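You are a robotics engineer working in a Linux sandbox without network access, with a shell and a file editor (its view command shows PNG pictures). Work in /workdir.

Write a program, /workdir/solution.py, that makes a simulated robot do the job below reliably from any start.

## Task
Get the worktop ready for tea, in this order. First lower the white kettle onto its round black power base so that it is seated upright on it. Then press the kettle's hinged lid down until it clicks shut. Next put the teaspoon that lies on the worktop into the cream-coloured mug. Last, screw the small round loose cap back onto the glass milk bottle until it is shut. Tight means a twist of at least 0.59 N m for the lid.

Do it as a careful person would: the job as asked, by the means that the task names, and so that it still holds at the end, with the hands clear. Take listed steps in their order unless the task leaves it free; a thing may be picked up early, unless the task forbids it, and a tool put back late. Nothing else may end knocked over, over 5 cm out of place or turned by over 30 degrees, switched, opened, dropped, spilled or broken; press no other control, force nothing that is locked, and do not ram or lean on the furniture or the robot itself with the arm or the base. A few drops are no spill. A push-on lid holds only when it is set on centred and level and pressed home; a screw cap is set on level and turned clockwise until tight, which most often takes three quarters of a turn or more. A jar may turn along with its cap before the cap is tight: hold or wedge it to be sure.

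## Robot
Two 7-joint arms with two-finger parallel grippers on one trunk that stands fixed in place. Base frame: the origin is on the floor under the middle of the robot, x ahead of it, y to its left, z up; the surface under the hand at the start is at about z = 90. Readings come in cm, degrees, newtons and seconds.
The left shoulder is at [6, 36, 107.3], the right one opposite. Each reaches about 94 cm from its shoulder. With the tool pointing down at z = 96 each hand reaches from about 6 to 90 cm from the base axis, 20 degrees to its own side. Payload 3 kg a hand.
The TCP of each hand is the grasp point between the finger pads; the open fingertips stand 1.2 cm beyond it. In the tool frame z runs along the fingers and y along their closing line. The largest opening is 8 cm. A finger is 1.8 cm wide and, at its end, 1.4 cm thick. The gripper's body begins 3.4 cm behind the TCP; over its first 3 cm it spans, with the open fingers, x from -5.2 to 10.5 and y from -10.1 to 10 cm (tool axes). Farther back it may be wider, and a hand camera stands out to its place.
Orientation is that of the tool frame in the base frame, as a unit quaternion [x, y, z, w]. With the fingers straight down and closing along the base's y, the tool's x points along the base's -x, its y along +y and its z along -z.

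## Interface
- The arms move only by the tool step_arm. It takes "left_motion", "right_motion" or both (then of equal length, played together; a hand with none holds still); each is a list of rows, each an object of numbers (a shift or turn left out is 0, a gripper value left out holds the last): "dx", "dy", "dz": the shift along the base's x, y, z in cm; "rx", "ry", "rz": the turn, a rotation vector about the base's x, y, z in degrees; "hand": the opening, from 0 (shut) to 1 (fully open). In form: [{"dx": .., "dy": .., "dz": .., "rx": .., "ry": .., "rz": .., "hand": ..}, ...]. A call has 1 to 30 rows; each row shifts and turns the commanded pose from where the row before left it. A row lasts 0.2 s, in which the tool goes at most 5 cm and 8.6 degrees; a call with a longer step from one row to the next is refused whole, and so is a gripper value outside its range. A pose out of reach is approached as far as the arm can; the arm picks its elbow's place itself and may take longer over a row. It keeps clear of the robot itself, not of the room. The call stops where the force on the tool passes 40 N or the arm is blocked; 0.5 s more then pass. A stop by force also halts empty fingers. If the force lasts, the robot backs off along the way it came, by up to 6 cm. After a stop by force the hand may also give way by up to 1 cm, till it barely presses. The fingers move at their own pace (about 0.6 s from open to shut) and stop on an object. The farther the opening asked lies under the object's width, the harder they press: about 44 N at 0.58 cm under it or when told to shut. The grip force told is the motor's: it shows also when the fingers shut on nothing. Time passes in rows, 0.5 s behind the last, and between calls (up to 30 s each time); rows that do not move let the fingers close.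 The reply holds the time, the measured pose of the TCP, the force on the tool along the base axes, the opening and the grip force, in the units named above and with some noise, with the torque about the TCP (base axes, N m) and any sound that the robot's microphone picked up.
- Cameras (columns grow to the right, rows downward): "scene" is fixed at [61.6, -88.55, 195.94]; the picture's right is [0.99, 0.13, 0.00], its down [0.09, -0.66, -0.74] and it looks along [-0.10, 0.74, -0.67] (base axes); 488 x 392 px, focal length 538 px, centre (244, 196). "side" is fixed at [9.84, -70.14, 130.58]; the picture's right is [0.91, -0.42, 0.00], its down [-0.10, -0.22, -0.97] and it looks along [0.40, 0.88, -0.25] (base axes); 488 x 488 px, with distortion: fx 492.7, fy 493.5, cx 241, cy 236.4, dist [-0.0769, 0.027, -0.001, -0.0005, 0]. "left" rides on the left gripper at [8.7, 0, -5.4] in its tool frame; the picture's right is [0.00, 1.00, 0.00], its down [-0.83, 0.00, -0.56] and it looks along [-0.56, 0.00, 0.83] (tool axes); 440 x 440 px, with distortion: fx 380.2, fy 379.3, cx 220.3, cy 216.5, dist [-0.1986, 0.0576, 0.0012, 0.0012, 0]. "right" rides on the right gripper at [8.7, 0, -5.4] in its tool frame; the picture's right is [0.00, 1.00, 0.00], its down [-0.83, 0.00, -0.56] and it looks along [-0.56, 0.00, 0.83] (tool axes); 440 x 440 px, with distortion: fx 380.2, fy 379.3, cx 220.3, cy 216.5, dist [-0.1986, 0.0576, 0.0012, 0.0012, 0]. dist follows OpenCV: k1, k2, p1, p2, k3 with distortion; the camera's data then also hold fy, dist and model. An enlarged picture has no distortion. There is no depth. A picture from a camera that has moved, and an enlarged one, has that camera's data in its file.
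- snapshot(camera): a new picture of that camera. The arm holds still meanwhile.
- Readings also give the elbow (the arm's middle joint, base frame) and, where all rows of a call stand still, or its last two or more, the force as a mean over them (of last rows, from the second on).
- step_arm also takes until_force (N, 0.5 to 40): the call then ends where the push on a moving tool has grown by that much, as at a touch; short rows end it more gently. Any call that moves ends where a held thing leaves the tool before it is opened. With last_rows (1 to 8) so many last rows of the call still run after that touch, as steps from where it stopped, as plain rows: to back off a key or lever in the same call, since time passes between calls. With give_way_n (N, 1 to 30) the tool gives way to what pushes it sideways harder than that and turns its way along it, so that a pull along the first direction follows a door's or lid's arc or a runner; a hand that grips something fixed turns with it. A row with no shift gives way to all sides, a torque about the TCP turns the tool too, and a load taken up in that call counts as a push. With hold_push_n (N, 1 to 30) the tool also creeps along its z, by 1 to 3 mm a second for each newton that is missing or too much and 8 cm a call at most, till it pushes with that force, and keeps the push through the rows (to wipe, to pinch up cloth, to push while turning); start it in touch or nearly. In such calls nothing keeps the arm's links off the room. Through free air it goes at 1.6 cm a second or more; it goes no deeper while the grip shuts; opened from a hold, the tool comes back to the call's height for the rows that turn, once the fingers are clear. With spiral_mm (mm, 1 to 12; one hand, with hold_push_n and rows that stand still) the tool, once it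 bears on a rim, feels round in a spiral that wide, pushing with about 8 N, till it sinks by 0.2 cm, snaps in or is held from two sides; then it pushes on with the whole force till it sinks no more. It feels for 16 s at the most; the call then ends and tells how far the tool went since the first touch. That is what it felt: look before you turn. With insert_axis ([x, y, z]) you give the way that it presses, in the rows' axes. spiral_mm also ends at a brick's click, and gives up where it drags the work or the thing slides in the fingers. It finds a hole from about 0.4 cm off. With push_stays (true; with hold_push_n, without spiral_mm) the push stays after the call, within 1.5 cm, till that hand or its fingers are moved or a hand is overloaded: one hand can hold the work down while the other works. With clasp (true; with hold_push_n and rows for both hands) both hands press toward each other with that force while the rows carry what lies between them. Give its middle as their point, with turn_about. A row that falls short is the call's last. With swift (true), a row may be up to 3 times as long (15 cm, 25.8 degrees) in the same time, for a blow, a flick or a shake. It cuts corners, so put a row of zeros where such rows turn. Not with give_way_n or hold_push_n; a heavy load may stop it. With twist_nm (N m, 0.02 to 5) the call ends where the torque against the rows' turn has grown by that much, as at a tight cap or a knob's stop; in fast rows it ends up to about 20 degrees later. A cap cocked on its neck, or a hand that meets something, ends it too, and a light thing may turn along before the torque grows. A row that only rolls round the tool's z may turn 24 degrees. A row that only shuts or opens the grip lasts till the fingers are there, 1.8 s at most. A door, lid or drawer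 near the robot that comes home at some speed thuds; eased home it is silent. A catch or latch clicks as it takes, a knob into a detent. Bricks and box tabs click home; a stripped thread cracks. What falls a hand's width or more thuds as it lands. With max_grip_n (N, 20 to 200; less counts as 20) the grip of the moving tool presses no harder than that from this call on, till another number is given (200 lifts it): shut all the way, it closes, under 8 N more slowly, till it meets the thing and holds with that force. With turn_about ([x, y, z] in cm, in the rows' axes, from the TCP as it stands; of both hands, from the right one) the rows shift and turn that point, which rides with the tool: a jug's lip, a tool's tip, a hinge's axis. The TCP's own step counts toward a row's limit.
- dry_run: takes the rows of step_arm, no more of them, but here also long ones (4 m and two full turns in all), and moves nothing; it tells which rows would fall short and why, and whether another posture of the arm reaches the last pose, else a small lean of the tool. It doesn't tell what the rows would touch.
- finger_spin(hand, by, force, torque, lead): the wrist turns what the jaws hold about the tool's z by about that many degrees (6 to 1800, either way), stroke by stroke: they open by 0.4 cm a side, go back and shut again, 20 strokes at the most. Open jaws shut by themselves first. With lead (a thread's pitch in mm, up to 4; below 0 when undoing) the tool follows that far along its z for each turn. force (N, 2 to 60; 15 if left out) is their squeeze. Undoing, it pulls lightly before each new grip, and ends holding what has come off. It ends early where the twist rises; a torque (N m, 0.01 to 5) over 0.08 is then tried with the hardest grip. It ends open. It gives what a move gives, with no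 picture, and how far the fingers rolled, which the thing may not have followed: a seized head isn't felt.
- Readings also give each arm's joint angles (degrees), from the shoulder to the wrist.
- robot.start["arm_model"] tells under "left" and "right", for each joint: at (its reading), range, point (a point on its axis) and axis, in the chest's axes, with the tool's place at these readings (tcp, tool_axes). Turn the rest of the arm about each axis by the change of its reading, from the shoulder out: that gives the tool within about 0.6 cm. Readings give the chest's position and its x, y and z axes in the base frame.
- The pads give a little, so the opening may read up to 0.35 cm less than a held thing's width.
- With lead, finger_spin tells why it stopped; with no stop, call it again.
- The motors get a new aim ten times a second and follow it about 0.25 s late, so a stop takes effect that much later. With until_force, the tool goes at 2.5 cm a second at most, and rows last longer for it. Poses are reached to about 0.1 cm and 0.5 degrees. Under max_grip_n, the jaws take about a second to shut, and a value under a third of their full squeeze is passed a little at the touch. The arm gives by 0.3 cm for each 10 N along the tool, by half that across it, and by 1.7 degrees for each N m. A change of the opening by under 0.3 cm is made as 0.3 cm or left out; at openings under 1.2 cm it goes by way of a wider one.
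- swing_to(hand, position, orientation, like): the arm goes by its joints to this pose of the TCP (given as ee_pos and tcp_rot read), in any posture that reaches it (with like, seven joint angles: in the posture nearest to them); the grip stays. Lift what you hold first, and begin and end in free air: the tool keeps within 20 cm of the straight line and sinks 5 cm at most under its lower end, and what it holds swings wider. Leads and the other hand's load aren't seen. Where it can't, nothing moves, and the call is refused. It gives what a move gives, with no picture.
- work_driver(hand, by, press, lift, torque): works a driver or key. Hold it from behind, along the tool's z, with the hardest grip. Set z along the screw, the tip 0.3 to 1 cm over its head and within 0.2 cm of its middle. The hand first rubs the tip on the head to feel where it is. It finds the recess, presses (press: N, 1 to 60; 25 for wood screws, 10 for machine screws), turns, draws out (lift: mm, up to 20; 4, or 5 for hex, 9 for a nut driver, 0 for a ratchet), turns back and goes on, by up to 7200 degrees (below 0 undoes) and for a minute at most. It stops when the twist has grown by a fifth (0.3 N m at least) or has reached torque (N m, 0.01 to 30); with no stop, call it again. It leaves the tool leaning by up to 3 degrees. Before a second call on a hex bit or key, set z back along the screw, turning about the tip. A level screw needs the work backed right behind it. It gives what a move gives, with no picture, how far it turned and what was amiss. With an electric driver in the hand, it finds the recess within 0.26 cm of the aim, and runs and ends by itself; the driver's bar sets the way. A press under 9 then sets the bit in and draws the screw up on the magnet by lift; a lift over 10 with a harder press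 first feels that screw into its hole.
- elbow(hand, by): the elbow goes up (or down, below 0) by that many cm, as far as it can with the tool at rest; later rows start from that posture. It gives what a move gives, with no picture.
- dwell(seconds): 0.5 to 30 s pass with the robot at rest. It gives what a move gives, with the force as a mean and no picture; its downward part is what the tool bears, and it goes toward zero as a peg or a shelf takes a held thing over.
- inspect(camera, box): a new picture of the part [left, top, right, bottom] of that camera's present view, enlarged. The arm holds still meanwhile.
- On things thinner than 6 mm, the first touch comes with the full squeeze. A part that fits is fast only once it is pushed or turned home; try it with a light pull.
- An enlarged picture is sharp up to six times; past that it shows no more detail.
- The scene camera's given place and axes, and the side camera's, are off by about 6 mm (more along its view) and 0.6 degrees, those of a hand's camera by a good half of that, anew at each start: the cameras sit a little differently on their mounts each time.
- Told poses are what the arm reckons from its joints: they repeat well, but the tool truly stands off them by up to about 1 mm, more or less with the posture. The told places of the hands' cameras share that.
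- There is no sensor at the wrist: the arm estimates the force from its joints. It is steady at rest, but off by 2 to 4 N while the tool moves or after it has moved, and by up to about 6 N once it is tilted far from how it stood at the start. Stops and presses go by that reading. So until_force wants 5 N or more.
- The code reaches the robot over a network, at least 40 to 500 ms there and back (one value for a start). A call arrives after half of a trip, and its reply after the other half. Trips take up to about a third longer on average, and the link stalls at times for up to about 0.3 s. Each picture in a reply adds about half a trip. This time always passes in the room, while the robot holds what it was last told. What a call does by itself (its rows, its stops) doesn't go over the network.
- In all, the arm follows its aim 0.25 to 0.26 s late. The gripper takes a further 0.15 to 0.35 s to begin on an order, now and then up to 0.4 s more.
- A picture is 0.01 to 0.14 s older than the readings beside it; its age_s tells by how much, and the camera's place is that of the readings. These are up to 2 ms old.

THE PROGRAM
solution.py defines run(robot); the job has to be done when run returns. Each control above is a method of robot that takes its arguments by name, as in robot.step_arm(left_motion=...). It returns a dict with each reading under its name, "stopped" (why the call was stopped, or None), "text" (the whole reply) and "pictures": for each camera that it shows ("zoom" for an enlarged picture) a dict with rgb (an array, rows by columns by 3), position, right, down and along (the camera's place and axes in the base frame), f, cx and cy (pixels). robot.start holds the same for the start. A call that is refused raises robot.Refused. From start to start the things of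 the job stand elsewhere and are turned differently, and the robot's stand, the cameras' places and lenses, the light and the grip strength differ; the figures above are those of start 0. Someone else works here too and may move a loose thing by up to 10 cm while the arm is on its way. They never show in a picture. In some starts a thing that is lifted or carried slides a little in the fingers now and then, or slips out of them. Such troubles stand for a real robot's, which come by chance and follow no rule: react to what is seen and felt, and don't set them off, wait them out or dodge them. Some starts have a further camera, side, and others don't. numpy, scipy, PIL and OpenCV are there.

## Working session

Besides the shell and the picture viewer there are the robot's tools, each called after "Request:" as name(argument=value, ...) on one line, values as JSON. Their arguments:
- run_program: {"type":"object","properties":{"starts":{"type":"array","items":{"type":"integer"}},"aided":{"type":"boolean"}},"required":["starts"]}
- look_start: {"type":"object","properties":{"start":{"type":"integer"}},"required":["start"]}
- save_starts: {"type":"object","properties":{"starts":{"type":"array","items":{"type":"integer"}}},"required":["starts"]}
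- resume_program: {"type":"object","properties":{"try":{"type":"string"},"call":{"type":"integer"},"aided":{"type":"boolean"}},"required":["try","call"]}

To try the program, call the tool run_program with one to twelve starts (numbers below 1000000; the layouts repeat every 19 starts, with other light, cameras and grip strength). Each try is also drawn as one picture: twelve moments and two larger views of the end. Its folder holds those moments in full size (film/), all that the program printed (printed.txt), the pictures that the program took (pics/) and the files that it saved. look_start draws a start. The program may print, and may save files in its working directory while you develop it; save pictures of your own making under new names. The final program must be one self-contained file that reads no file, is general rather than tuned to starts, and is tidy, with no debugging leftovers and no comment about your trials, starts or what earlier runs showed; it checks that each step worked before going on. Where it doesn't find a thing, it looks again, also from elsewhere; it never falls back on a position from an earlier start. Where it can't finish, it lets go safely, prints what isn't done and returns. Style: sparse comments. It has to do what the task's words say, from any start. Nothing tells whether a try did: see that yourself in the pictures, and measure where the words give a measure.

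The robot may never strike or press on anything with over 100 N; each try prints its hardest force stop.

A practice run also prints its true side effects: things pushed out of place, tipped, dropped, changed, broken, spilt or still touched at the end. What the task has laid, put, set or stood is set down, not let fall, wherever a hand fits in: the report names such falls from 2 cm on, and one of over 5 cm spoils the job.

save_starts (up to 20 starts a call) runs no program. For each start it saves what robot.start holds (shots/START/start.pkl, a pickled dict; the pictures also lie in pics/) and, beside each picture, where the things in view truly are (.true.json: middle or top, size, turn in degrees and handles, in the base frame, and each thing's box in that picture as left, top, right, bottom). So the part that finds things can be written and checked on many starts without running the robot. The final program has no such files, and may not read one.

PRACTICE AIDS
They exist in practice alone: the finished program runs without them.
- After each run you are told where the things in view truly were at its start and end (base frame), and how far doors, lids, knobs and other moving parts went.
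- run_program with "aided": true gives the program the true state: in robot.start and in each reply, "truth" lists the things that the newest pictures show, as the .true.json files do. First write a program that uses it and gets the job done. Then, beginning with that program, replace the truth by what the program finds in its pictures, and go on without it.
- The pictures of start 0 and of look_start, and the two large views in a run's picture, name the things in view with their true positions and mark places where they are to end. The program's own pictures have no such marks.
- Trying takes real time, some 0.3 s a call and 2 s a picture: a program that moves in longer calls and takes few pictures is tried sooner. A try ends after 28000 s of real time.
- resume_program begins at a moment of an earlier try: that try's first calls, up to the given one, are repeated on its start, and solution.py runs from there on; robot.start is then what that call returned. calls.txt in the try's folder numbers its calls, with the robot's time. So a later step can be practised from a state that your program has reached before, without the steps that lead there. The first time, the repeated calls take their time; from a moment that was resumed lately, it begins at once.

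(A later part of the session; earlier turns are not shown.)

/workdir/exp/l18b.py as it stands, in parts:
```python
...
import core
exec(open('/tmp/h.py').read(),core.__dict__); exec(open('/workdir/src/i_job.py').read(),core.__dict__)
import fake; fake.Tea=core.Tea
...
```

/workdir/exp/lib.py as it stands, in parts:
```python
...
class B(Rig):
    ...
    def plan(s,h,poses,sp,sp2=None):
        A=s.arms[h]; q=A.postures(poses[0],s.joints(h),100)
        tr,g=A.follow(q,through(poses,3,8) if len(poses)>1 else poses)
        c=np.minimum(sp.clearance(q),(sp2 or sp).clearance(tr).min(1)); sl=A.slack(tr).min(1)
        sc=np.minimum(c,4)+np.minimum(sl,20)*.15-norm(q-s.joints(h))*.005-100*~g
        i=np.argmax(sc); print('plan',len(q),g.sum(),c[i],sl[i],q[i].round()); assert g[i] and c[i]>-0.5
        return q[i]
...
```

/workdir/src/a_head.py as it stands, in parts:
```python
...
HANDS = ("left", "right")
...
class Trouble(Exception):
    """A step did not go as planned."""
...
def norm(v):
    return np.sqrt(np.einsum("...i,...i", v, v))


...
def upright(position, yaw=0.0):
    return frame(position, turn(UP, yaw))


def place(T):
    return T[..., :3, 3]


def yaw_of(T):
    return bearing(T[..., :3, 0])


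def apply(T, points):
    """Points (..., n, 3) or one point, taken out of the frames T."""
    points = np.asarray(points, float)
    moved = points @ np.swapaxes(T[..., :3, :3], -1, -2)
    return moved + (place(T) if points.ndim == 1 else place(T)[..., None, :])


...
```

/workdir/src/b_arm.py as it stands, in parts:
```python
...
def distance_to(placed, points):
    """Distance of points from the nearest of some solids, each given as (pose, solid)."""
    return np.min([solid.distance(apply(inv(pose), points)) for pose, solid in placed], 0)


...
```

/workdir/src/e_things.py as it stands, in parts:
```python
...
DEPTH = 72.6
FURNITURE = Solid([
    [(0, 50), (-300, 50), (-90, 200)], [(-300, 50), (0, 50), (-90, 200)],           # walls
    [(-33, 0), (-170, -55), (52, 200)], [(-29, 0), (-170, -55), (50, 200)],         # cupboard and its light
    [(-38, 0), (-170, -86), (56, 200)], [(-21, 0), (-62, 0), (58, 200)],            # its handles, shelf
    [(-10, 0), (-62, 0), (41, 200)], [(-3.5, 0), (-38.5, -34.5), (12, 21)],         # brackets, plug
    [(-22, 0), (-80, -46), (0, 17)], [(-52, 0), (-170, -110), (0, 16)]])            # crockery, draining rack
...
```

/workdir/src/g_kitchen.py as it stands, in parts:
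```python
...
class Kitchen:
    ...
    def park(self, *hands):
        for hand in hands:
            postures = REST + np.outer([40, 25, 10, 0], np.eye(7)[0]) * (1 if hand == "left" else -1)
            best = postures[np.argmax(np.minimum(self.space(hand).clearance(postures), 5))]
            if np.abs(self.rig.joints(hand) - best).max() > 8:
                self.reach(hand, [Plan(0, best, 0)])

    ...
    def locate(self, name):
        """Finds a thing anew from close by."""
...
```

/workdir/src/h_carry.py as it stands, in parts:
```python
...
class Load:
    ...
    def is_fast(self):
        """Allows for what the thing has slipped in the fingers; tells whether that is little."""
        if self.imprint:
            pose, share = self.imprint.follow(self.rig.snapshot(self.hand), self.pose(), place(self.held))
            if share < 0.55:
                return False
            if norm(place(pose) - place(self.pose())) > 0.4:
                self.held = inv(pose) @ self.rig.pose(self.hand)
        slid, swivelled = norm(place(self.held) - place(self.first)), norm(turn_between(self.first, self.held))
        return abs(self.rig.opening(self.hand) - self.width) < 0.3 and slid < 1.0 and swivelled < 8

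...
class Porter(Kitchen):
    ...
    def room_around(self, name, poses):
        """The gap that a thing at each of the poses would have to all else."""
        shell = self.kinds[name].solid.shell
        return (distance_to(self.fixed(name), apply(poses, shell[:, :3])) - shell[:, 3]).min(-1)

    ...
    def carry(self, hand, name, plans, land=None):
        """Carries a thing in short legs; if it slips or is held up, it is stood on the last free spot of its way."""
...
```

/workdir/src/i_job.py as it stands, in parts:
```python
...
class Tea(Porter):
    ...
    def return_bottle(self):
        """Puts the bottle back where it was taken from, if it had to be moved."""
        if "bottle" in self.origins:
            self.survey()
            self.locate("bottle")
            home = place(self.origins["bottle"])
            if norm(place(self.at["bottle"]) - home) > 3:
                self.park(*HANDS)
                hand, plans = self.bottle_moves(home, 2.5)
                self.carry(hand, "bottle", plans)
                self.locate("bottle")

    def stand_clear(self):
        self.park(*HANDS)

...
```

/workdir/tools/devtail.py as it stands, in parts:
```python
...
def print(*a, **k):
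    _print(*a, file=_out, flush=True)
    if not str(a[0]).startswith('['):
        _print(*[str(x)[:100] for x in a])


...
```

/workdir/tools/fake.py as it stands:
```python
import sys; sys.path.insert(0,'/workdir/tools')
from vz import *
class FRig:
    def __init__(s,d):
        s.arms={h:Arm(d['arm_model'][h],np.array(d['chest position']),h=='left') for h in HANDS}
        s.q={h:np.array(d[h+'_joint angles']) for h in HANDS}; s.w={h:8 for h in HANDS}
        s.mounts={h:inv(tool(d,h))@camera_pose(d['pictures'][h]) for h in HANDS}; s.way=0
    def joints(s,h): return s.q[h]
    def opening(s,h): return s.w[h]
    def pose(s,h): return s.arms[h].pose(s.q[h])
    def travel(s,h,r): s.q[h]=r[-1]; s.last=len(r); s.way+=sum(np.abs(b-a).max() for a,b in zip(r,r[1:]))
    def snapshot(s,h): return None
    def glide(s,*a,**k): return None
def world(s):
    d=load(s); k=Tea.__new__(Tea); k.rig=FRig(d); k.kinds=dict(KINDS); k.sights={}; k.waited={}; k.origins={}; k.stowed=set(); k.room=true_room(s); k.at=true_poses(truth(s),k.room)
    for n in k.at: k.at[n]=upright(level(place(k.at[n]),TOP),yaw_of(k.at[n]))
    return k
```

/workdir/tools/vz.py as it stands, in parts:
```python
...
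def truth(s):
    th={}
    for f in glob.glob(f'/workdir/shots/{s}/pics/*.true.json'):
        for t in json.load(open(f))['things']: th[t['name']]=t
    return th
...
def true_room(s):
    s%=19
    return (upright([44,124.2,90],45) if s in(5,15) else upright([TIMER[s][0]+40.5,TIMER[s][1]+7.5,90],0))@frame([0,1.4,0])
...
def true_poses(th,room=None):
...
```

```bash
cd /workdir && python3 - <<'E'
def rep(p,a,b):
    s=open(p).read(); assert s.count(a)==1,(p,a); open(p,'w').write(s.replace(a,b))
rep('src/h_carry.py','self.width) < 0.3 and slid','self.width) < 0.14 and slid')
rep('src/i_job.py','''                self.carry(hand, "bottle", plans)
                self.locate("bottle")
''','''                self.carry(hand, "bottle", plans)
                self.locate("bottle")
            if norm(place(self.at["bottle"]) - home) > 3.5:
                raise Trouble("the bottle is not back in its place")
''')
E
cat tools/plan.py; python3 - <<'E'
import sys; sys.path.insert(0,'/workdir/tools')
from vz import *
for s in range(19):
    R=true_room(s); P=true_poses(truth(s),R)
    print('%2d'%s, place(R)[:2], ' '.join('%s %5.1f %5.1f %4.0f |'%(n[:3],*place(inv(R)@P[n])[:2],yaw_of(inv(R)@P[n])) for n in ('kettle','base','mug','bottle','spoon')))
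E
```

```text
"""offline planning feasibility"""
import sys; sys.path.insert(0,'/workdir/tools')
from fake import *
import multiprocessing as mp
def one(s):
    out=[]; P=lambda *a: out.append(' '.join(map(str,a)))
    k=world(s); t=time.time(); k.park(*HANDS); P(s,'|')
    def lifts(p): return 'lift %s'%(place(p[0].track[1:-2])[:,2]-90).round().astype(int)
    try:
        h='left'; p=k.seatings(h,lambda _:k.at['kettle']); P('seat',len(p))
        if not p:
            p=k.turnings(h); P('turn',len(p),p[0].grasp.opening,'%.1f'%p[0].score,lifts(p)); k.reach(h,p); k.at['kettle']=p[0].track[-1]; p=k.seatings(h,lambda _:k.at['kettle']); P('seat',len(p))
        k.reach(h,p); P('%.1f'%p[0].score,lifts(p),'%.0fs |'%(time.time()-t)); k.at['kettle']=p[0].track[-1]; k.park(h)
        p=k.seatings(h,lambda _:k.at['kettle']); P('reseat',len(p))
        P('lid',len(k.lid_pushes(h)[1]),len(k.lid_presses(h)[1]),'|'); k.kinds['kettle']=kettle_kind(0)
    except (Trouble,IndexError) as e: P('KETTLE FAIL',e)
    t=time.time()
    try:
        r=k.plan_spoon()
        if not r:
            hand,p=k.spoon_shifts(); P('SHIFT',hand,len(p),'%.1f'%p[0].score); k.at['spoon']=p[0].track[-1]@upright((0,0,0),bearing(p[0].grasp.poses[:3,1]*np.sign(p[0].grasp.poses[1,1]))-90); r=k.plan_spoon()
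        hand,grasp,picks=r; k.rig.w[hand]=3; pick=k.reach(hand,picks); held=grasp.poses[pick.index]; del k.at['spoon']; k.rig.w[hand]=.7; k.rig.way=0
        k.bring(hand,'spoon',held,k.spoon_drops(hand,held)[1]); P('spoon',hand,'%.1f'%pick.score,'way %d/%d'%(k.rig.way,k.rig.last),'%.0fs |'%(time.time()-t))
    except (Trouble,ValueError) as e: P('SPOON FAIL',e)
    k.at.pop('spoon',0); k.park(*HANDS); k.kinds['mug']=mug_kind(True); t=time.time()
    try:
        home=k.at['bottle']; cs=list(itertools.islice(k.cappings(),8)); holder,grasp,plan,move,_=max(cs,key=lambda c:c.score); P('cap',holder,np.round([c.score for c in cs]),move and (move[0],len(move[1]),lifts(move[1])))
        if move: k.at['bottle']=move[1][0].track[-1]
        k.rig.w[holder]=8; k.reach(holder,[plan]); k.rig.q[holder]=k.rig.arms[holder].solve((k.at['bottle']@grasp.poses)[None],plan.posture[None])[0][0]; h=partner(holder)
        plans=k.twists(h,k.at['bottle'])[1]; g,plans=k.cap_picks(h,k.at['bottle'],posture=plans[0].posture); k.rig.w[h]=6.5
        pick=k.reach(h,plans); del k.at['cap']; k.rig.w[h]=4.2; sw,plans=k.twists(h,k.at['bottle']); k.rig.way=0; pl=k.bring(h,'cap',g.poses[pick.index],plans)
        P('sweep',sw[pl.index],'way %d/%d'%(k.rig.way,k.rig.last),'%.0fs'%(time.time()-t))
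    except (Trouble,IndexError) as e: P('CAP FAIL',e)
    return ' '.join(out)
if __name__=='__main__':
    with mp.Pool(2) as pool:
        for r in pool.imap(one,list(map(int,sys.argv[1:]))): print(r,flush=True)
 0 [109.5  56.9] ket -59.9 -25.1  114 | bas -24.3 -20.1  149 | mug -67.8 -46.6  -83 | bot -37.9 -55.4   88 | spo -64.8 -74.1  -94 |
 1 [109.5  61.9] ket -56.3 -33.2  100 | bas -11.6 -12.8  -25 | mug -46.9 -59.0 -101 | bot -34.5 -64.7 -171 | spo -61.9 -86.4  154 |
 2 [104.5  66.9] ket -65.1 -34.1    3 | bas -12.5  -9.9 -136 | mug -65.9 -48.8 -118 | bot -38.9 -60.7   92 | spo -61.6 -64.9  -35 |
 3 [109.5  61.9] ket -58.1 -31.6   82 | bas -19.1 -19.3  175 | mug -53.5 -49.8  -90 | bot -36.3 -63.1  -54 | spo -67.5 -58.1  -53 |
 4 [104.5  56.9] ket -63.8 -26.4   38 | bas -15.1 -20.7  -23 | mug -57.4 -50.7   50 | bot -43.3 -61.4  -58 | spo -64.7 -65.0 -150 |
 5 [ 43.01 125.19] ket -55.1 -16.1   85 | bas  -9.2 -29.0  -17 | mug -58.6 -58.5  112 | bot -34.4 -59.3   18 | spo -63.9 -83.3   62 |
 6 [109.5  56.9] ket -63.6 -18.5  -27 | bas -14.6 -16.9  -73 | mug -55.7 -47.7   -5 | bot -41.2 -58.8 -151 | spo -65.8 -66.9 -157 |
 7 [114.5  56.9] ket -60.7 -34.3 -176 | bas -15.6 -11.6  -55 | mug -66.1 -58.6  -38 | bot -39.9 -65.0   72 | spo -52.7 -81.1 -166 |
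 8 [109.5  61.9] ket -61.8 -26.7  117 | bas -12.8 -15.8 -110 | mug -68.3 -53.8   23 | bot -37.0 -65.8  -94 | spo -60.2 -84.9   -1 |
 9 [109.5  61.9] ket -64.2 -10.6  -91 | bas -11.2 -17.4 -139 | mug -54.9 -53.2   50 | bot -42.1 -63.2   -1 | spo -66.1 -56.2  -69 |
10 [109.5  56.9] ket -58.2 -14.1 -165 | bas -11.1 -27.9 -109 | mug -56.4 -49.5  -16 | bot -56.1 -64.7 -179 | spo -68.3 -73.7   80 |
11 [114.5  56.9] ket -61.2 -23.0  112 | bas -16.3  -9.8 -145 | mug -52.9 -45.1  -74 | bot -32.3 -65.7 -117 | spo -64.4 -67.3  -97 |
12 [114.5  61.9] ket -58.8 -33.2   76 | bas -18.7 -20.6  -33 | mug -42.5 -56.5  175 | bot -35.6 -66.7  162 | spo -59.3 -67.7 -173 |
13 [114.5  56.9] ket -63.6 -13.0  -62 | bas -21.9 -12.3  120 | mug -54.4 -46.5 -114 | bot -31.7 -56.4  -81 | spo -65.7 -82.4  142 |
14 [109.5  61.9] ket -63.9 -15.4   70 | bas -15.7 -17.0  -11 | mug -53.4 -53.7 -178 | bot -35.4 -61.3  130 | spo -51.9 -64.2 -152 |
15 [ 43.01 125.19] ket -61.9 -16.6  -25 | bas -12.7 -18.3  154 | mug -56.0 -51.7  168 | bot -38.7 -67.1  172 | spo -63.4 -66.2  172 |
16 [104.5  56.9] ket -62.4 -21.9   43 | bas -20.8 -20.4  176 | mug -63.0 -52.0 -152 | bot -38.6 -66.4 -168 | spo -62.1 -67.0    4 |
17 [104.5  56.9] ket -64.2 -20.4   -4 | bas -10.0 -15.5  133 | mug -58.6 -52.2   77 | bot -34.6 -61.5 -118 | spo -59.7 -64.3   48 |
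18 [109.5  61.9] ket -59.8 -23.5  -90 | bas -14.1  -9.8   37 | mug -44.4 -27.7   97 | bot -64.4 -53.9   86 | spo -37.2 -59.8   45 |
```

```bash
cd /workdir && python3 - <<'E'
s=open('tools/fake.py').read()
s=s.replace("def world(s):\n","def world(s):\n    if s>=1000: return random_world(s)\n")
s+='''
def random_world(s):
    g=np.random.default_rng(s); k=world(int(g.integers(19)))
    boxes=dict(kettle=(-65.5,-55,-35,-10.5),base=(-25,-9.5,-29,-9.5),mug=(-68.5,-42,-60,-44),bottle=(-44,-31.5,-67,-55),spoon=(-68.5,-51,-87,-56))
    for n in boxes: del k.at[n]
    for n,b in boxes.items():
        if n in('mug','bottle','spoon') and g.random()<0.25: b=(-68,-32,-88,-25)
        while True:
            P=k.room@upright((g.uniform(*b[:2]),g.uniform(*b[2:]),0),g.uniform(0,360))
            if k.room_around(n,P)>(0.3 if n in('base','kettle') else 1.2): break
        k.at[n]=P
    return k
def where(k): return ' '.join('%s(%.0f,%.0f,%.0f)'%(n[:3],*place(inv(k.room)@k.at[n])[:2],yaw_of(inv(k.room)@k.at[n])) for n in ('kettle','base','mug','bottle','spoon'))+' room(%.0f,%.0f)'%tuple(place(k.room)[:2])
'''
open('tools/fake.py','w').write(s)
s=open('tools/plan.py').read()
s=s.replace("k.park(*HANDS); P(s,'|')","k.park(*HANDS); P(s,where(k),'|')").replace("(Trouble,IndexError) as e: P('CAP","(Trouble,IndexError,ValueError) as e: P('CAP")
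open('tools/plan.py','w').write(s)
E
OMP_NUM_THREADS=1 timeout 570 python3 tools/plan.py $(seq 1000 1023) > exp/p3.txt 2>&1; wc -l exp/p3.txt; grep -E "FAIL|Error" exp/p3.txt | sed -E 's/lift \[[^]]*\]//g' | cut -c1-330
```

```text
22 exp/p3.txt
1004 ket(-64,-32,137) bas(-15,-13,45) mug(-61,-47,-129) bot(-50,-63,31) spo(-40,-63,116) room(114,57) | seat 0 turn 206 4.0 3.2  seat 457 -0.3  36s | reseat 858 lid 155 24 | SPOON FAIL there is no way to take the spoon cap left [15. 11. 10.  9.] ('right', 487, '') sweep 260 way 67/3 21s
1007 ket(-57,-19,71) bas(-16,-12,162) mug(-55,-85,-66) bot(-34,-60,-10) spo(-63,-67,-133) room(110,62) | seat 0 turn 198 4.0 3.9  seat 397 2.2  24s | reseat 430 lid 372 217 | spoon left 5.5 way 50/3 6s | CAP FAIL max() iterable argument is empty
1008 ket(-57,-30,-6) bas(-10,-13,144) mug(-58,-65,68) bot(-36,-62,116) spo(-64,-76,126) room(110,57) | seat 0 turn 387 4.0 4.9  seat 21 0.1  32s | reseat 332 lid 198 179 | spoon right 5.4 way 46/3 6s | CAP FAIL max() iterable argument is empty
1009 ket(-62,-34,101) bas(-12,-17,-158) mug(-68,-58,-24) bot(-41,-71,100) spo(-63,-87,143) room(114,57) | seat 0 KETTLE FAIL list index out of range spoon right 5.6 way 48/2 3s | cap left [ 9. 11.  8. 12. 12.] ('right', 336, '') sweep 260 way 102/3 16s
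1012 ket(-57,-29,-50) bas(-17,-16,-152) mug(-61,-67,-129) bot(-38,-63,121) spo(-49,-73,-71) room(110,62) | seat 255 1.1  8s | reseat 276 lid 311 215 | SPOON FAIL there is no way to take the spoon CAP FAIL max() iterable argument is empty
1021 ket(-65,-11,41) bas(-22,-10,-107) mug(-57,-48,-78) bot(-52,-28,-171) spo(-57,-64,-141) room(110,62) | seat 0 KETTLE FAIL list index out of range SHIFT right 623 4.6 spoon right 5.5 way 124/5 12s | cap right [ 12.  16.  14.  15.  12.  -6.  13. -12.] ('left', 237, '') sweep 260 way 52/2 32s
```

```bash
cd /workdir && python3 - <<'E'
import sys; sys.path.insert(0,'/workdir/tools')
from fake import *
names=['kettle','base','mug','bottle','spoon']
G={}
for s in range(19):
    k=world(s)
    for n in names:
        sh=k.kinds[n].solid.shell
        for o in list(k.at)+['furn']:
            if o==n: continue
            pl=[(k.room,FURNITURE)] if o=='furn' else [(k.at[o],k.kinds[o].solid)]
            g=(distance_to(pl,apply(k.at[n],sh[:,:3]))-sh[:,3]).min()
            G.setdefault((n,o),[]).append(g)
        G.setdefault((n,'edge'),[]).append((apply(inv(k.room)@k.at[n],sh[:,:3])[:,0]-sh[:,3]+DEPTH).min())
for (n,o),v in G.items():
    v=np.sort(v)[:5]
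    if v[0]<9 and not (o in names and names.index(o)<names.index(n)): print(n,o,v.round(1))
E
```

```text
kettle mug [ 3.1  4.1  6.9 11.2 11.7]
kettle timer [0.2 7.3 8.3 9.1 9.8]
kettle scale [3.2 3.6 5.6 7.5 7.6]
kettle furn [2.4 2.5 2.5 4.6 5.1]
kettle edge [-3.  -1.8 -0.6  0.3  0.9]
base timer [ 6.5  7.3 10.6 11.6 11.8]
base scale [4.4 4.6 5.1 5.2 6.2]
base furn [0.2 0.7 0.8 0.8 0.9]
mug spoon [3.2 5.3 6.4 6.5 6.9]
mug bottle [4.8 6.1 7.7 8.4 8.7]
mug cap [ 7.8  9.7 10.1 14.6 15. ]
mug timer [ 8.6 19.  19.  19.  19. ]
mug scale [1.8 2.1 3.3 3.5 4.2]
mug edge [0.3 0.8 2.5 2.5 2.5]
bottle spoon [ 6.9  6.9 11.9 12.  12.8]
bottle cap [ 3.5 10.6 11.  11.4 11.4]
bottle basin [4.5 4.7 5.2 5.6 5.7]
bottle scale [1.4 2.4 4.8 5.3 6.7]
bottle furn [6.1 6.7 8.9 8.9 9. ]
bottle edge [ 4.6 12.9 25.8 26.9 27.8]
spoon cap [2.7 3.8 4.  4.2 4.5]
spoon basin [ 2.2  8.6 10.9 11.3 14.6]
spoon scale [ 4.1 10.7 13.8 18.5 18.5]
spoon edge [0.2 0.8 1.1 1.6 2.2]
```

```bash
cd /workdir && ls && wc -l src/* && cat src/a_head.py
```

```text
exp
extra
old
pics
runs
shots
solution.py
src
start0
tools
viz
  161 src/a_head.py
  269 src/b_arm.py
  100 src/c_rig.py
  131 src/d_picture.py
  162 src/e_things.py
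  217 src/f_find.py
  144 src/g_kitchen.py
  233 src/h_carry.py
  437 src/i_job.py
 1854 total
"""Tea things: seat the kettle, shut its lid, put the teaspoon in the mug, cap the milk bottle.

Lengths are in cm, angles in degrees, forces in N. Poses are 4 x 4 matrices in the robot's base
frame, and most helpers take whole batches of them.
"""
import itertools
from collections import namedtuple
from contextlib import contextmanager, suppress

import cv2
import numpy as np
from numpy.linalg import inv
from scipy import ndimage
from scipy.spatial import KDTree
from scipy.spatial.transform import Rotation

TOP = 90.0
AHEAD, LEFT, UP = np.eye(3)
HANDS = ("left", "right")
RNG = np.random.default_rng(1)


class Trouble(Exception):
    """A step did not go as planned."""


# ---------------------------------------------------------------- geometry

def norm(v):
    return np.sqrt(np.einsum("...i,...i", v, v))


def unit(v):
    v = np.asarray(v, float)
    return v / np.maximum(norm(v), 1e-9)[..., None]


def xyz(x, y, z):
    return np.stack(np.broadcast_arrays(x, y, z), -1).astype(float)


def heading(angle):
    return xyz(np.cos(np.radians(angle)), np.sin(np.radians(angle)), 0)


def bearing(v):
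    return np.degrees(np.arctan2(v[..., 1], v[..., 0]))


def wrap(angle):
    return (angle + 180.0) % 360.0 - 180.0


def level(v, z=0.0):
    return xyz(v[..., 0], v[..., 1], z)


def spin(vector):
    """Rotation matrix of a rotation vector."""
    angle = np.radians(norm(vector))[..., None, None]
    cross = np.cross(np.eye(3), unit(vector)[..., None, :])
    return np.eye(3) + np.sin(angle) * cross + (1 - np.cos(angle)) * (cross @ cross)


def turn(axis, angle):
    return spin(np.asarray(angle, float)[..., None] * axis)


def turn_between(a, b):
    """Rotation vector that takes the orientation of pose a to that of pose b."""
    m = b[..., :3, :3] @ np.swapaxes(a[..., :3, :3], -1, -2)
    sine = xyz(m[..., 2, 1] - m[..., 1, 2], m[..., 0, 2] - m[..., 2, 0], m[..., 1, 0] - m[..., 0, 1])
    return unit(sine) * np.degrees(np.arctan2(norm(sine), np.einsum("...ii", m) - 1))[..., None]


def frame(position=(0, 0, 0), axes=np.eye(3)):
    T = np.zeros(np.broadcast_shapes(np.shape(position)[:-1], axes.shape[:-2]) + (4, 4))
    T[..., :3, :3], T[..., :3, 3], T[..., 3, 3] = axes, position, 1
    return T


def upright(position, yaw=0.0):
    return frame(position, turn(UP, yaw))


def place(T):
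    return T[..., :3, 3]


def yaw_of(T):
    return bearing(T[..., :3, 0])


def apply(T, points):
    """Points (..., n, 3) or one point, taken out of the frames T."""
    points = np.asarray(points, float)
    moved = points @ np.swapaxes(T[..., :3, :3], -1, -2)
    return moved + (place(T) if points.ndim == 1 else place(T)[..., None, :])


def shifted(T, by):
    return frame(place(T) + by, T[..., :3, :3])


def lifted(T, height):
    return shifted(T, xyz(0, 0, height))


def backed(T, distance):
    return shifted(T, -np.asarray(distance)[..., None] * T[..., :3, 2])


def tool_pose(position, azimuth, lean=0.0, roll=0.0):
    """Fingers lean from straight down toward the azimuth; at roll 0 the camera is on the underside."""
    return frame(position, turn(UP, azimuth) @ turn(LEFT, 180 - np.asarray(lean)) @ turn(UP, roll))


def blend(a, b, count):
    """Poses (..., count, 4, 4) on the straight way from a, which is left out, to b."""
    part = np.arange(1, count + 1)[:, None] / count
    return frame(place(a)[..., None, :] + part * (place(b) - place(a))[..., None, :],
                 spin(part * turn_between(a, b)[..., None, :]) @ a[..., None, :3, :3])


def chain(first, *legs):
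    """A path from the first pose through legs (pose, count of steps)."""
    parts = [first[..., None, :, :]]
    for goal, count in legs:
        parts.append(blend(parts[-1][..., -1, :, :], goal, count))
    batch = np.broadcast_shapes(*(part.shape[:-3] for part in parts))
    return np.concatenate([np.broadcast_to(part, batch + part.shape[-3:]) for part in parts], -3)


def resample(path, step, angle, ease=0):
    """Poses along a path, at most step and angle apart, with some slower ones at either end."""
    shifts, turns = np.diff(place(path), axis=0), turn_between(path[:-1], path[1:])
    marks = np.r_[0, np.cumsum(np.maximum(norm(shifts) / step, norm(turns) / angle) + 1e-6)]
    rows = np.arange(int(np.ceil(marks[-1])) + ease)
    speed = np.minimum(np.minimum(rows + 1, len(rows) - rows), ease + 1)
    at = np.interp(np.cumsum(speed) / speed.sum() * marks[-1], marks, np.arange(len(marks)))
    leg = np.minimum(at.astype(int), len(shifts) - 1)
    part = (at - leg)[:, None]
    return frame(place(path)[leg] + part * shifts[leg], spin(part * turns[leg]) @ path[leg, :3, :3])


def spacing(a, b):
    """Distances between all points of a and all points of b."""
    square = (a * a).sum(-1)[..., None] + (b * b).sum(-1)[..., None, :] - 2 * a @ np.swapaxes(b, -1, -2)
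    return np.sqrt(np.maximum(square, 0))


def polyline(corners, step):
    """Evenly spread points along a line through the corners; further columns are interpolated too."""
    corners = np.array(corners, float)
    marks = np.r_[0, np.cumsum(norm(np.diff(corners[:, :3], axis=0)))]
    at = np.linspace(0, marks[-1], int(marks[-1] / step) + 2)
    return np.stack([np.interp(at, marks, column) for column in corners.T], -1)


def draw(low, high, count):
    return RNG.uniform(low, high, count)
```

```bash
cd /workdir && cat tools/plan.py tools/fake.py && cat exp/p3.txt | cut -c1-220
```

```text
"""offline planning feasibility"""
import sys; sys.path.insert(0,'/workdir/tools')
from fake import *
import multiprocessing as mp
def one(s):
    out=[]; P=lambda *a: out.append(' '.join(map(str,a)))
    k=world(s); t=time.time(); k.park(*HANDS); P(s,where(k),'|')
    def lifts(p): return 'lift %s'%(place(p[0].track[1:-2])[:,2]-90).round().astype(int)
    try:
        h='left'; p=k.seatings(h,lambda _:k.at['kettle']); P('seat',len(p))
        if not p:
            p=k.turnings(h); P('turn',len(p),p[0].grasp.opening,'%.1f'%p[0].score,lifts(p)); k.reach(h,p); k.at['kettle']=p[0].track[-1]; p=k.seatings(h,lambda _:k.at['kettle']); P('seat',len(p))
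        k.reach(h,p); P('%.1f'%p[0].score,lifts(p),'%.0fs |'%(time.time()-t)); k.at['kettle']=p[0].track[-1]; k.park(h)
        p=k.seatings(h,lambda _:k.at['kettle']); P('reseat',len(p))
        P('lid',len(k.lid_pushes(h)[1]),len(k.lid_presses(h)[1]),'|'); k.kinds['kettle']=kettle_kind(0)
    except (Trouble,IndexError) as e: P('KETTLE FAIL',e)
    t=time.time()
    try:
        r=k.plan_spoon()
        if not r:
            hand,p=k.spoon_shifts(); P('SHIFT',hand,len(p),'%.1f'%p[0].score); k.at['spoon']=p[0].track[-1]@upright((0,0,0),bearing(p[0].grasp.poses[:3,1]*np.sign(p[0].grasp.poses[1,1]))-90); r=k.plan_spoon()
        hand,grasp,picks=r; k.rig.w[hand]=3; pick=k.reach(hand,picks); held=grasp.poses[pick.index]; del k.at['spoon']; k.rig.w[hand]=.7; k.rig.way=0
        k.bring(hand,'spoon',held,k.spoon_drops(hand,held)[1]); P('spoon',hand,'%.1f'%pick.score,'way %d/%d'%(k.rig.way,k.rig.last),'%.0fs |'%(time.time()-t))
    except (Trouble,ValueError) as e: P('SPOON FAIL',e)
    k.at.pop('spoon',0); k.park(*HANDS); k.kinds['mug']=mug_kind(True); t=time.time()
    try:
        home=k.at['bottle']; cs=list(itertools.islice(k.cappings(),8)); holder,grasp,plan,move,_=max(cs,key=lambda c:c.score); P('cap',holder,np.round([c.score for c in cs]),move and (move[0],len(move[1]),lifts(move[1])))
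        if move: k.at['bottle']=move[1][0].track[-1]
        k.rig.w[holder]=8; k.reach(holder,[plan]); k.rig.q[holder]=k.rig.arms[holder].solve((k.at['bottle']@grasp.poses)[None],plan.posture[None])[0][0]; h=partner(holder)
        plans=k.twists(h,k.at['bottle'])[1]; g,plans=k.cap_picks(h,k.at['bottle'],posture=plans[0].posture); k.rig.w[h]=6.5
        pick=k.reach(h,plans); del k.at['cap']; k.rig.w[h]=4.2; sw,plans=k.twists(h,k.at['bottle']); k.rig.way=0; pl=k.bring(h,'cap',g.poses[pick.index],plans)
        P('sweep',sw[pl.index],'way %d/%d'%(k.rig.way,k.rig.last),'%.0fs'%(time.time()-t))
    except (Trouble,IndexError,ValueError) as e: P('CAP FAIL',e)
    return ' '.join(out)
if __name__=='__main__':
    with mp.Pool(2) as pool:
        for r in pool.imap(one,list(map(int,sys.argv[1:]))): print(r,flush=True)
import sys; sys.path.insert(0,'/workdir/tools')
from vz import *
class FRig:
    def __init__(s,d):
        s.arms={h:Arm(d['arm_model'][h],np.array(d['chest position']),h=='left') for h in HANDS}
        s.q={h:np.array(d[h+'_joint angles']) for h in HANDS}; s.w={h:8 for h in HANDS}
        s.mounts={h:inv(tool(d,h))@camera_pose(d['pictures'][h]) for h in HANDS}; s.way=0
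    def joints(s,h): return s.q[h]
    def opening(s,h): return s.w[h]
    def pose(s,h): return s.arms[h].pose(s.q[h])
    def travel(s,h,r): s.q[h]=r[-1]; s.last=len(r); s.way+=sum(np.abs(b-a).max() for a,b in zip(r,r[1:]))
    def snapshot(s,h): return None
    def glide(s,*a,**k): return None
def world(s):
    if s>=1000: return random_world(s)
    d=load(s); k=Tea.__new__(Tea); k.rig=FRig(d); k.kinds=dict(KINDS); k.sights={}; k.waited={}; k.origins={}; k.stowed=set(); k.room=true_room(s); k.at=true_poses(truth(s),k.room)
    for n in k.at: k.at[n]=upright(level(place(k.at[n]),TOP),yaw_of(k.at[n]))
    return k

def random_world(s):
    g=np.random.default_rng(s); k=world(int(g.integers(19)))
    boxes=dict(kettle=(-65.5,-55,-35,-10.5),base=(-25,-9.5,-29,-9.5),mug=(-68.5,-42,-60,-44),bottle=(-44,-31.5,-67,-55),spoon=(-68.5,-51,-87,-56))
    for n in boxes: del k.at[n]
    for n,b in boxes.items():
        if n in('mug','bottle','spoon') and g.random()<0.25: b=(-68,-32,-88,-25)
        while True:
            P=k.room@upright((g.uniform(*b[:2]),g.uniform(*b[2:]),0),g.uniform(0,360))
            if k.room_around(n,P)>(0.3 if n in('base','kettle') else 1.2): break
        k.at[n]=P
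    return k
def where(k): return ' '.join('%s(%.0f,%.0f,%.0f)'%(n[:3],*place(inv(k.room)@k.at[n])[:2],yaw_of(inv(k.room)@k.at[n])) for n in ('kettle','base','mug','bottle','spoon'))+' room(%.0f,%.0f)'%tuple(place(k.room)[:2])
1000 ket(-59,-23,73) bas(-17,-25,101) mug(-54,-46,-70) bot(-62,-44,161) spo(-58,-64,116) room(110,62) | seat 0 turn 68 4.0 -0.4 lift [1 1 1 1 1 1 1 1 1 1 1 1] seat 74 -3.2 lift [4 4 4 4 4 4 4 4 4 4 4 4] 25s | reseat 139 
1001 ket(-65,-30,-51) bas(-23,-10,-85) mug(-55,-57,130) bot(-43,-65,96) spo(-55,-84,-40) room(104,57) | seat 263 1.6 lift [1 1 1 1 1 1 4 4 4 4 4 4] 9s | reseat 682 lid 370 372 | spoon left 4.4 way 84/4 6s | cap left [11.
1002 ket(-62,-17,140) bas(-20,-18,67) mug(-38,-63,-26) bot(-44,-55,-61) spo(-55,-60,-141) room(114,57) | seat 0 turn 5 4.0 -2.0 lift [1 1 1 1 1 1 1 1 1 1 1 1] seat 187 0.8 lift [1 1 1 1 1 1 4 4 4 4 4 4] 27s | reseat 331 
1003 ket(-63,-23,-122) bas(-13,-15,123) mug(-65,-49,-49) bot(-43,-61,-170) spo(-67,-61,172) room(43,125) | seat 0 turn 679 4.0 0.9 lift [1 1 1 1 1 1 1 1 1 1 1 1] seat 168 1.5 lift [1 1 1 1 1 1 4 4 4 4 4 4] 32s | reseat 4
1004 ket(-64,-32,137) bas(-15,-13,45) mug(-61,-47,-129) bot(-50,-63,31) spo(-40,-63,116) room(114,57) | seat 0 turn 206 4.0 3.2 lift [1 1 1 1 1 1 1 1 1 1 1 1] seat 457 -0.3 lift [1 4 4 4 4 4 4 4 4 4 4 4] 36s | reseat 858
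1005 ket(-56,-28,-130) bas(-12,-10,58) mug(-50,-55,-20) bot(-34,-58,-156) spo(-59,-63,29) room(110,62) | seat 70 -1.0 lift [1 1 1 1 1 1 1 4 4 4 4 4] 5s | reseat 376 lid 212 40 | spoon left 5.4 way 88/4 6s | cap left [ 9.
1006 ket(-59,-28,86) bas(-13,-22,146) mug(-51,-52,-49) bot(-37,-55,50) spo(-64,-84,62) room(110,62) | seat 0 turn 101 4.0 2.1 lift [1 1 1 1 1 1 1 1 1 1 1 1] seat 176 -0.1 lift [1 1 1 1 1 1 4 4 4 4 4 4] 32s | reseat 391 l
1007 ket(-57,-19,71) bas(-16,-12,162) mug(-55,-85,-66) bot(-34,-60,-10) spo(-63,-67,-133) room(110,62) | seat 0 turn 198 4.0 3.9 lift [1 1 1 1 1 1 1 1 1 1 1 1] seat 397 2.2 lift [1 1 1 1 1 1 1 4 4 4 4 4] 24s | reseat 430
1008 ket(-57,-30,-6) bas(-10,-13,144) mug(-58,-65,68) bot(-36,-62,116) spo(-64,-76,126) room(110,57) | seat 0 turn 387 4.0 4.9 lift [1 1 1 1 1 1 1 1 1 1 1 1] seat 21 0.1 lift [1 1 1 1 1 1 1 4 4 4 4 4] 32s | reseat 332 li
1009 ket(-62,-34,101) bas(-12,-17,-158) mug(-68,-58,-24) bot(-41,-71,100) spo(-63,-87,143) room(114,57) | seat 0 KETTLE FAIL list index out of range spoon right 5.6 way 48/2 3s | cap left [ 9. 11.  8. 12. 12.] ('right', 
1010 ket(-60,-13,-7) bas(-12,-14,147) mug(-66,-50,94) bot(-33,-58,25) spo(-62,-27,-39) room(114,57) | seat 0 turn 51 4.6 0.3 lift [1 1 1 1 1 1 4 4 4 4 1 1] seat 165 0.9 lift [1 1 1 1 1 1 1 4 4 4 4 4] 20s | reseat 509 lid
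1011 ket(-60,-30,30) bas(-23,-21,151) mug(-59,-52,-118) bot(-51,-46,58) spo(-64,-73,38) room(43,125) | seat 0 turn 138 4.0 -6.1 lift [1 1 1 1 1 1 1 1 1 1 1 1] seat 13 -4.8 lift [1 1 4 4 4 4 8 8 8 8 4 4] 34s | reseat 86 l
1012 ket(-57,-29,-50) bas(-17,-16,-152) mug(-61,-67,-129) bot(-38,-63,121) spo(-49,-73,-71) room(110,62) | seat 255 1.1 lift [1 1 1 1 1 1 4 4 4 4 4 4] 8s | reseat 276 lid 311 215 | SPOON FAIL there is no way to take the 
1013 ket(-65,-19,161) bas(-14,-24,-171) mug(-66,-44,-91) bot(-33,-56,-146) spo(-67,-75,-109) room(104,67) | seat 0 turn 220 4.0 1.5 lift [1 1 1 1 1 1 1 1 1 1 1 1] seat 259 1.5 lift [1 1 1 1 1 1 4 4 4 4 4 4] 29s | reseat 
1014 ket(-59,-13,-3) bas(-17,-24,-56) mug(-53,-51,-87) bot(-40,-61,-144) spo(-49,-28,-172) room(114,57) | seat 261 -1.8 lift [4 4 4 4 4 4 4 4 4 4 4 4] 8s | reseat 118 lid 159 98 | spoon left 4.6 way 91/4 3s | cap left [1
1015 ket(-59,-19,33) bas(-14,-23,117) mug(-65,-45,-101) bot(-35,-60,52) spo(-57,-59,-11) room(110,57) | seat 2 -3.7 lift [1 1 4 4 4 4 4 4 4 4 4 4] 5s | reseat 335 lid 116 219 | spoon right 2.5 way 61/3 5s | cap left [13.
1016 ket(-61,-26,-151) bas(-19,-20,-23) mug(-68,-48,-154) bot(-33,-61,-94) spo(-52,-63,21) room(114,62) | seat 0 turn 824 4.0 4.7 lift [1 1 1 1 1 1 1 1 1 1 1 1] seat 355 1.4 lift [1 1 1 1 1 1 4 4 4 4 4 4] 28s | reseat 57
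1017 ket(-57,-11,-144) bas(-24,-21,-140) mug(-60,-58,109) bot(-34,-63,-70) spo(-57,-85,23) room(110,62) | seat 610 1.5 lift [1 1 1 1 1 4 4 4 4 4 4 4] 8s | reseat 339 lid 563 224 | spoon left 5.3 way 68/4 6s | cap left [1
1018 ket(-61,-14,-67) bas(-17,-16,104) mug(-56,-50,-71) bot(-43,-59,116) spo(-68,-84,-39) room(104,57) | seat 128 1.0 lift [1 1 1 1 1 4 4 4 4 4 4 4] 8s | reseat 672 lid 440 307 | spoon left 5.0 way 65/3 3s | cap right [1
1019 ket(-61,-24,-62) bas(-22,-15,97) mug(-50,-56,-117) bot(-40,-66,-26) spo(-36,-26,-13) room(110,57) | seat 159 0.5 lift [1 1 1 4 4 4 4 4 4 4 4 4] 9s | reseat 528 lid 174 239 | spoon left 4.5 way 83/4 3s | cap left [10
1020 ket(-63,-33,-105) bas(-24,-21,176) mug(-50,-54,-45) bot(-35,-58,-47) spo(-57,-66,-24) room(104,57) | seat 55 0.5 lift [1 1 1 1 1 1 4 4 4 4 4 4] 8s | reseat 235 lid 420 276 | spoon left 4.9 way 82/4 7s | cap left [12
1021 ket(-65,-11,41) bas(-22,-10,-107) mug(-57,-48,-78) bot(-52,-28,-171) spo(-57,-64,-141) room(110,62) | seat 0 KETTLE FAIL list index out of range SHIFT right 623 4.6 spoon right 5.5 way 124/5 12s | cap right [ 12.  1
```

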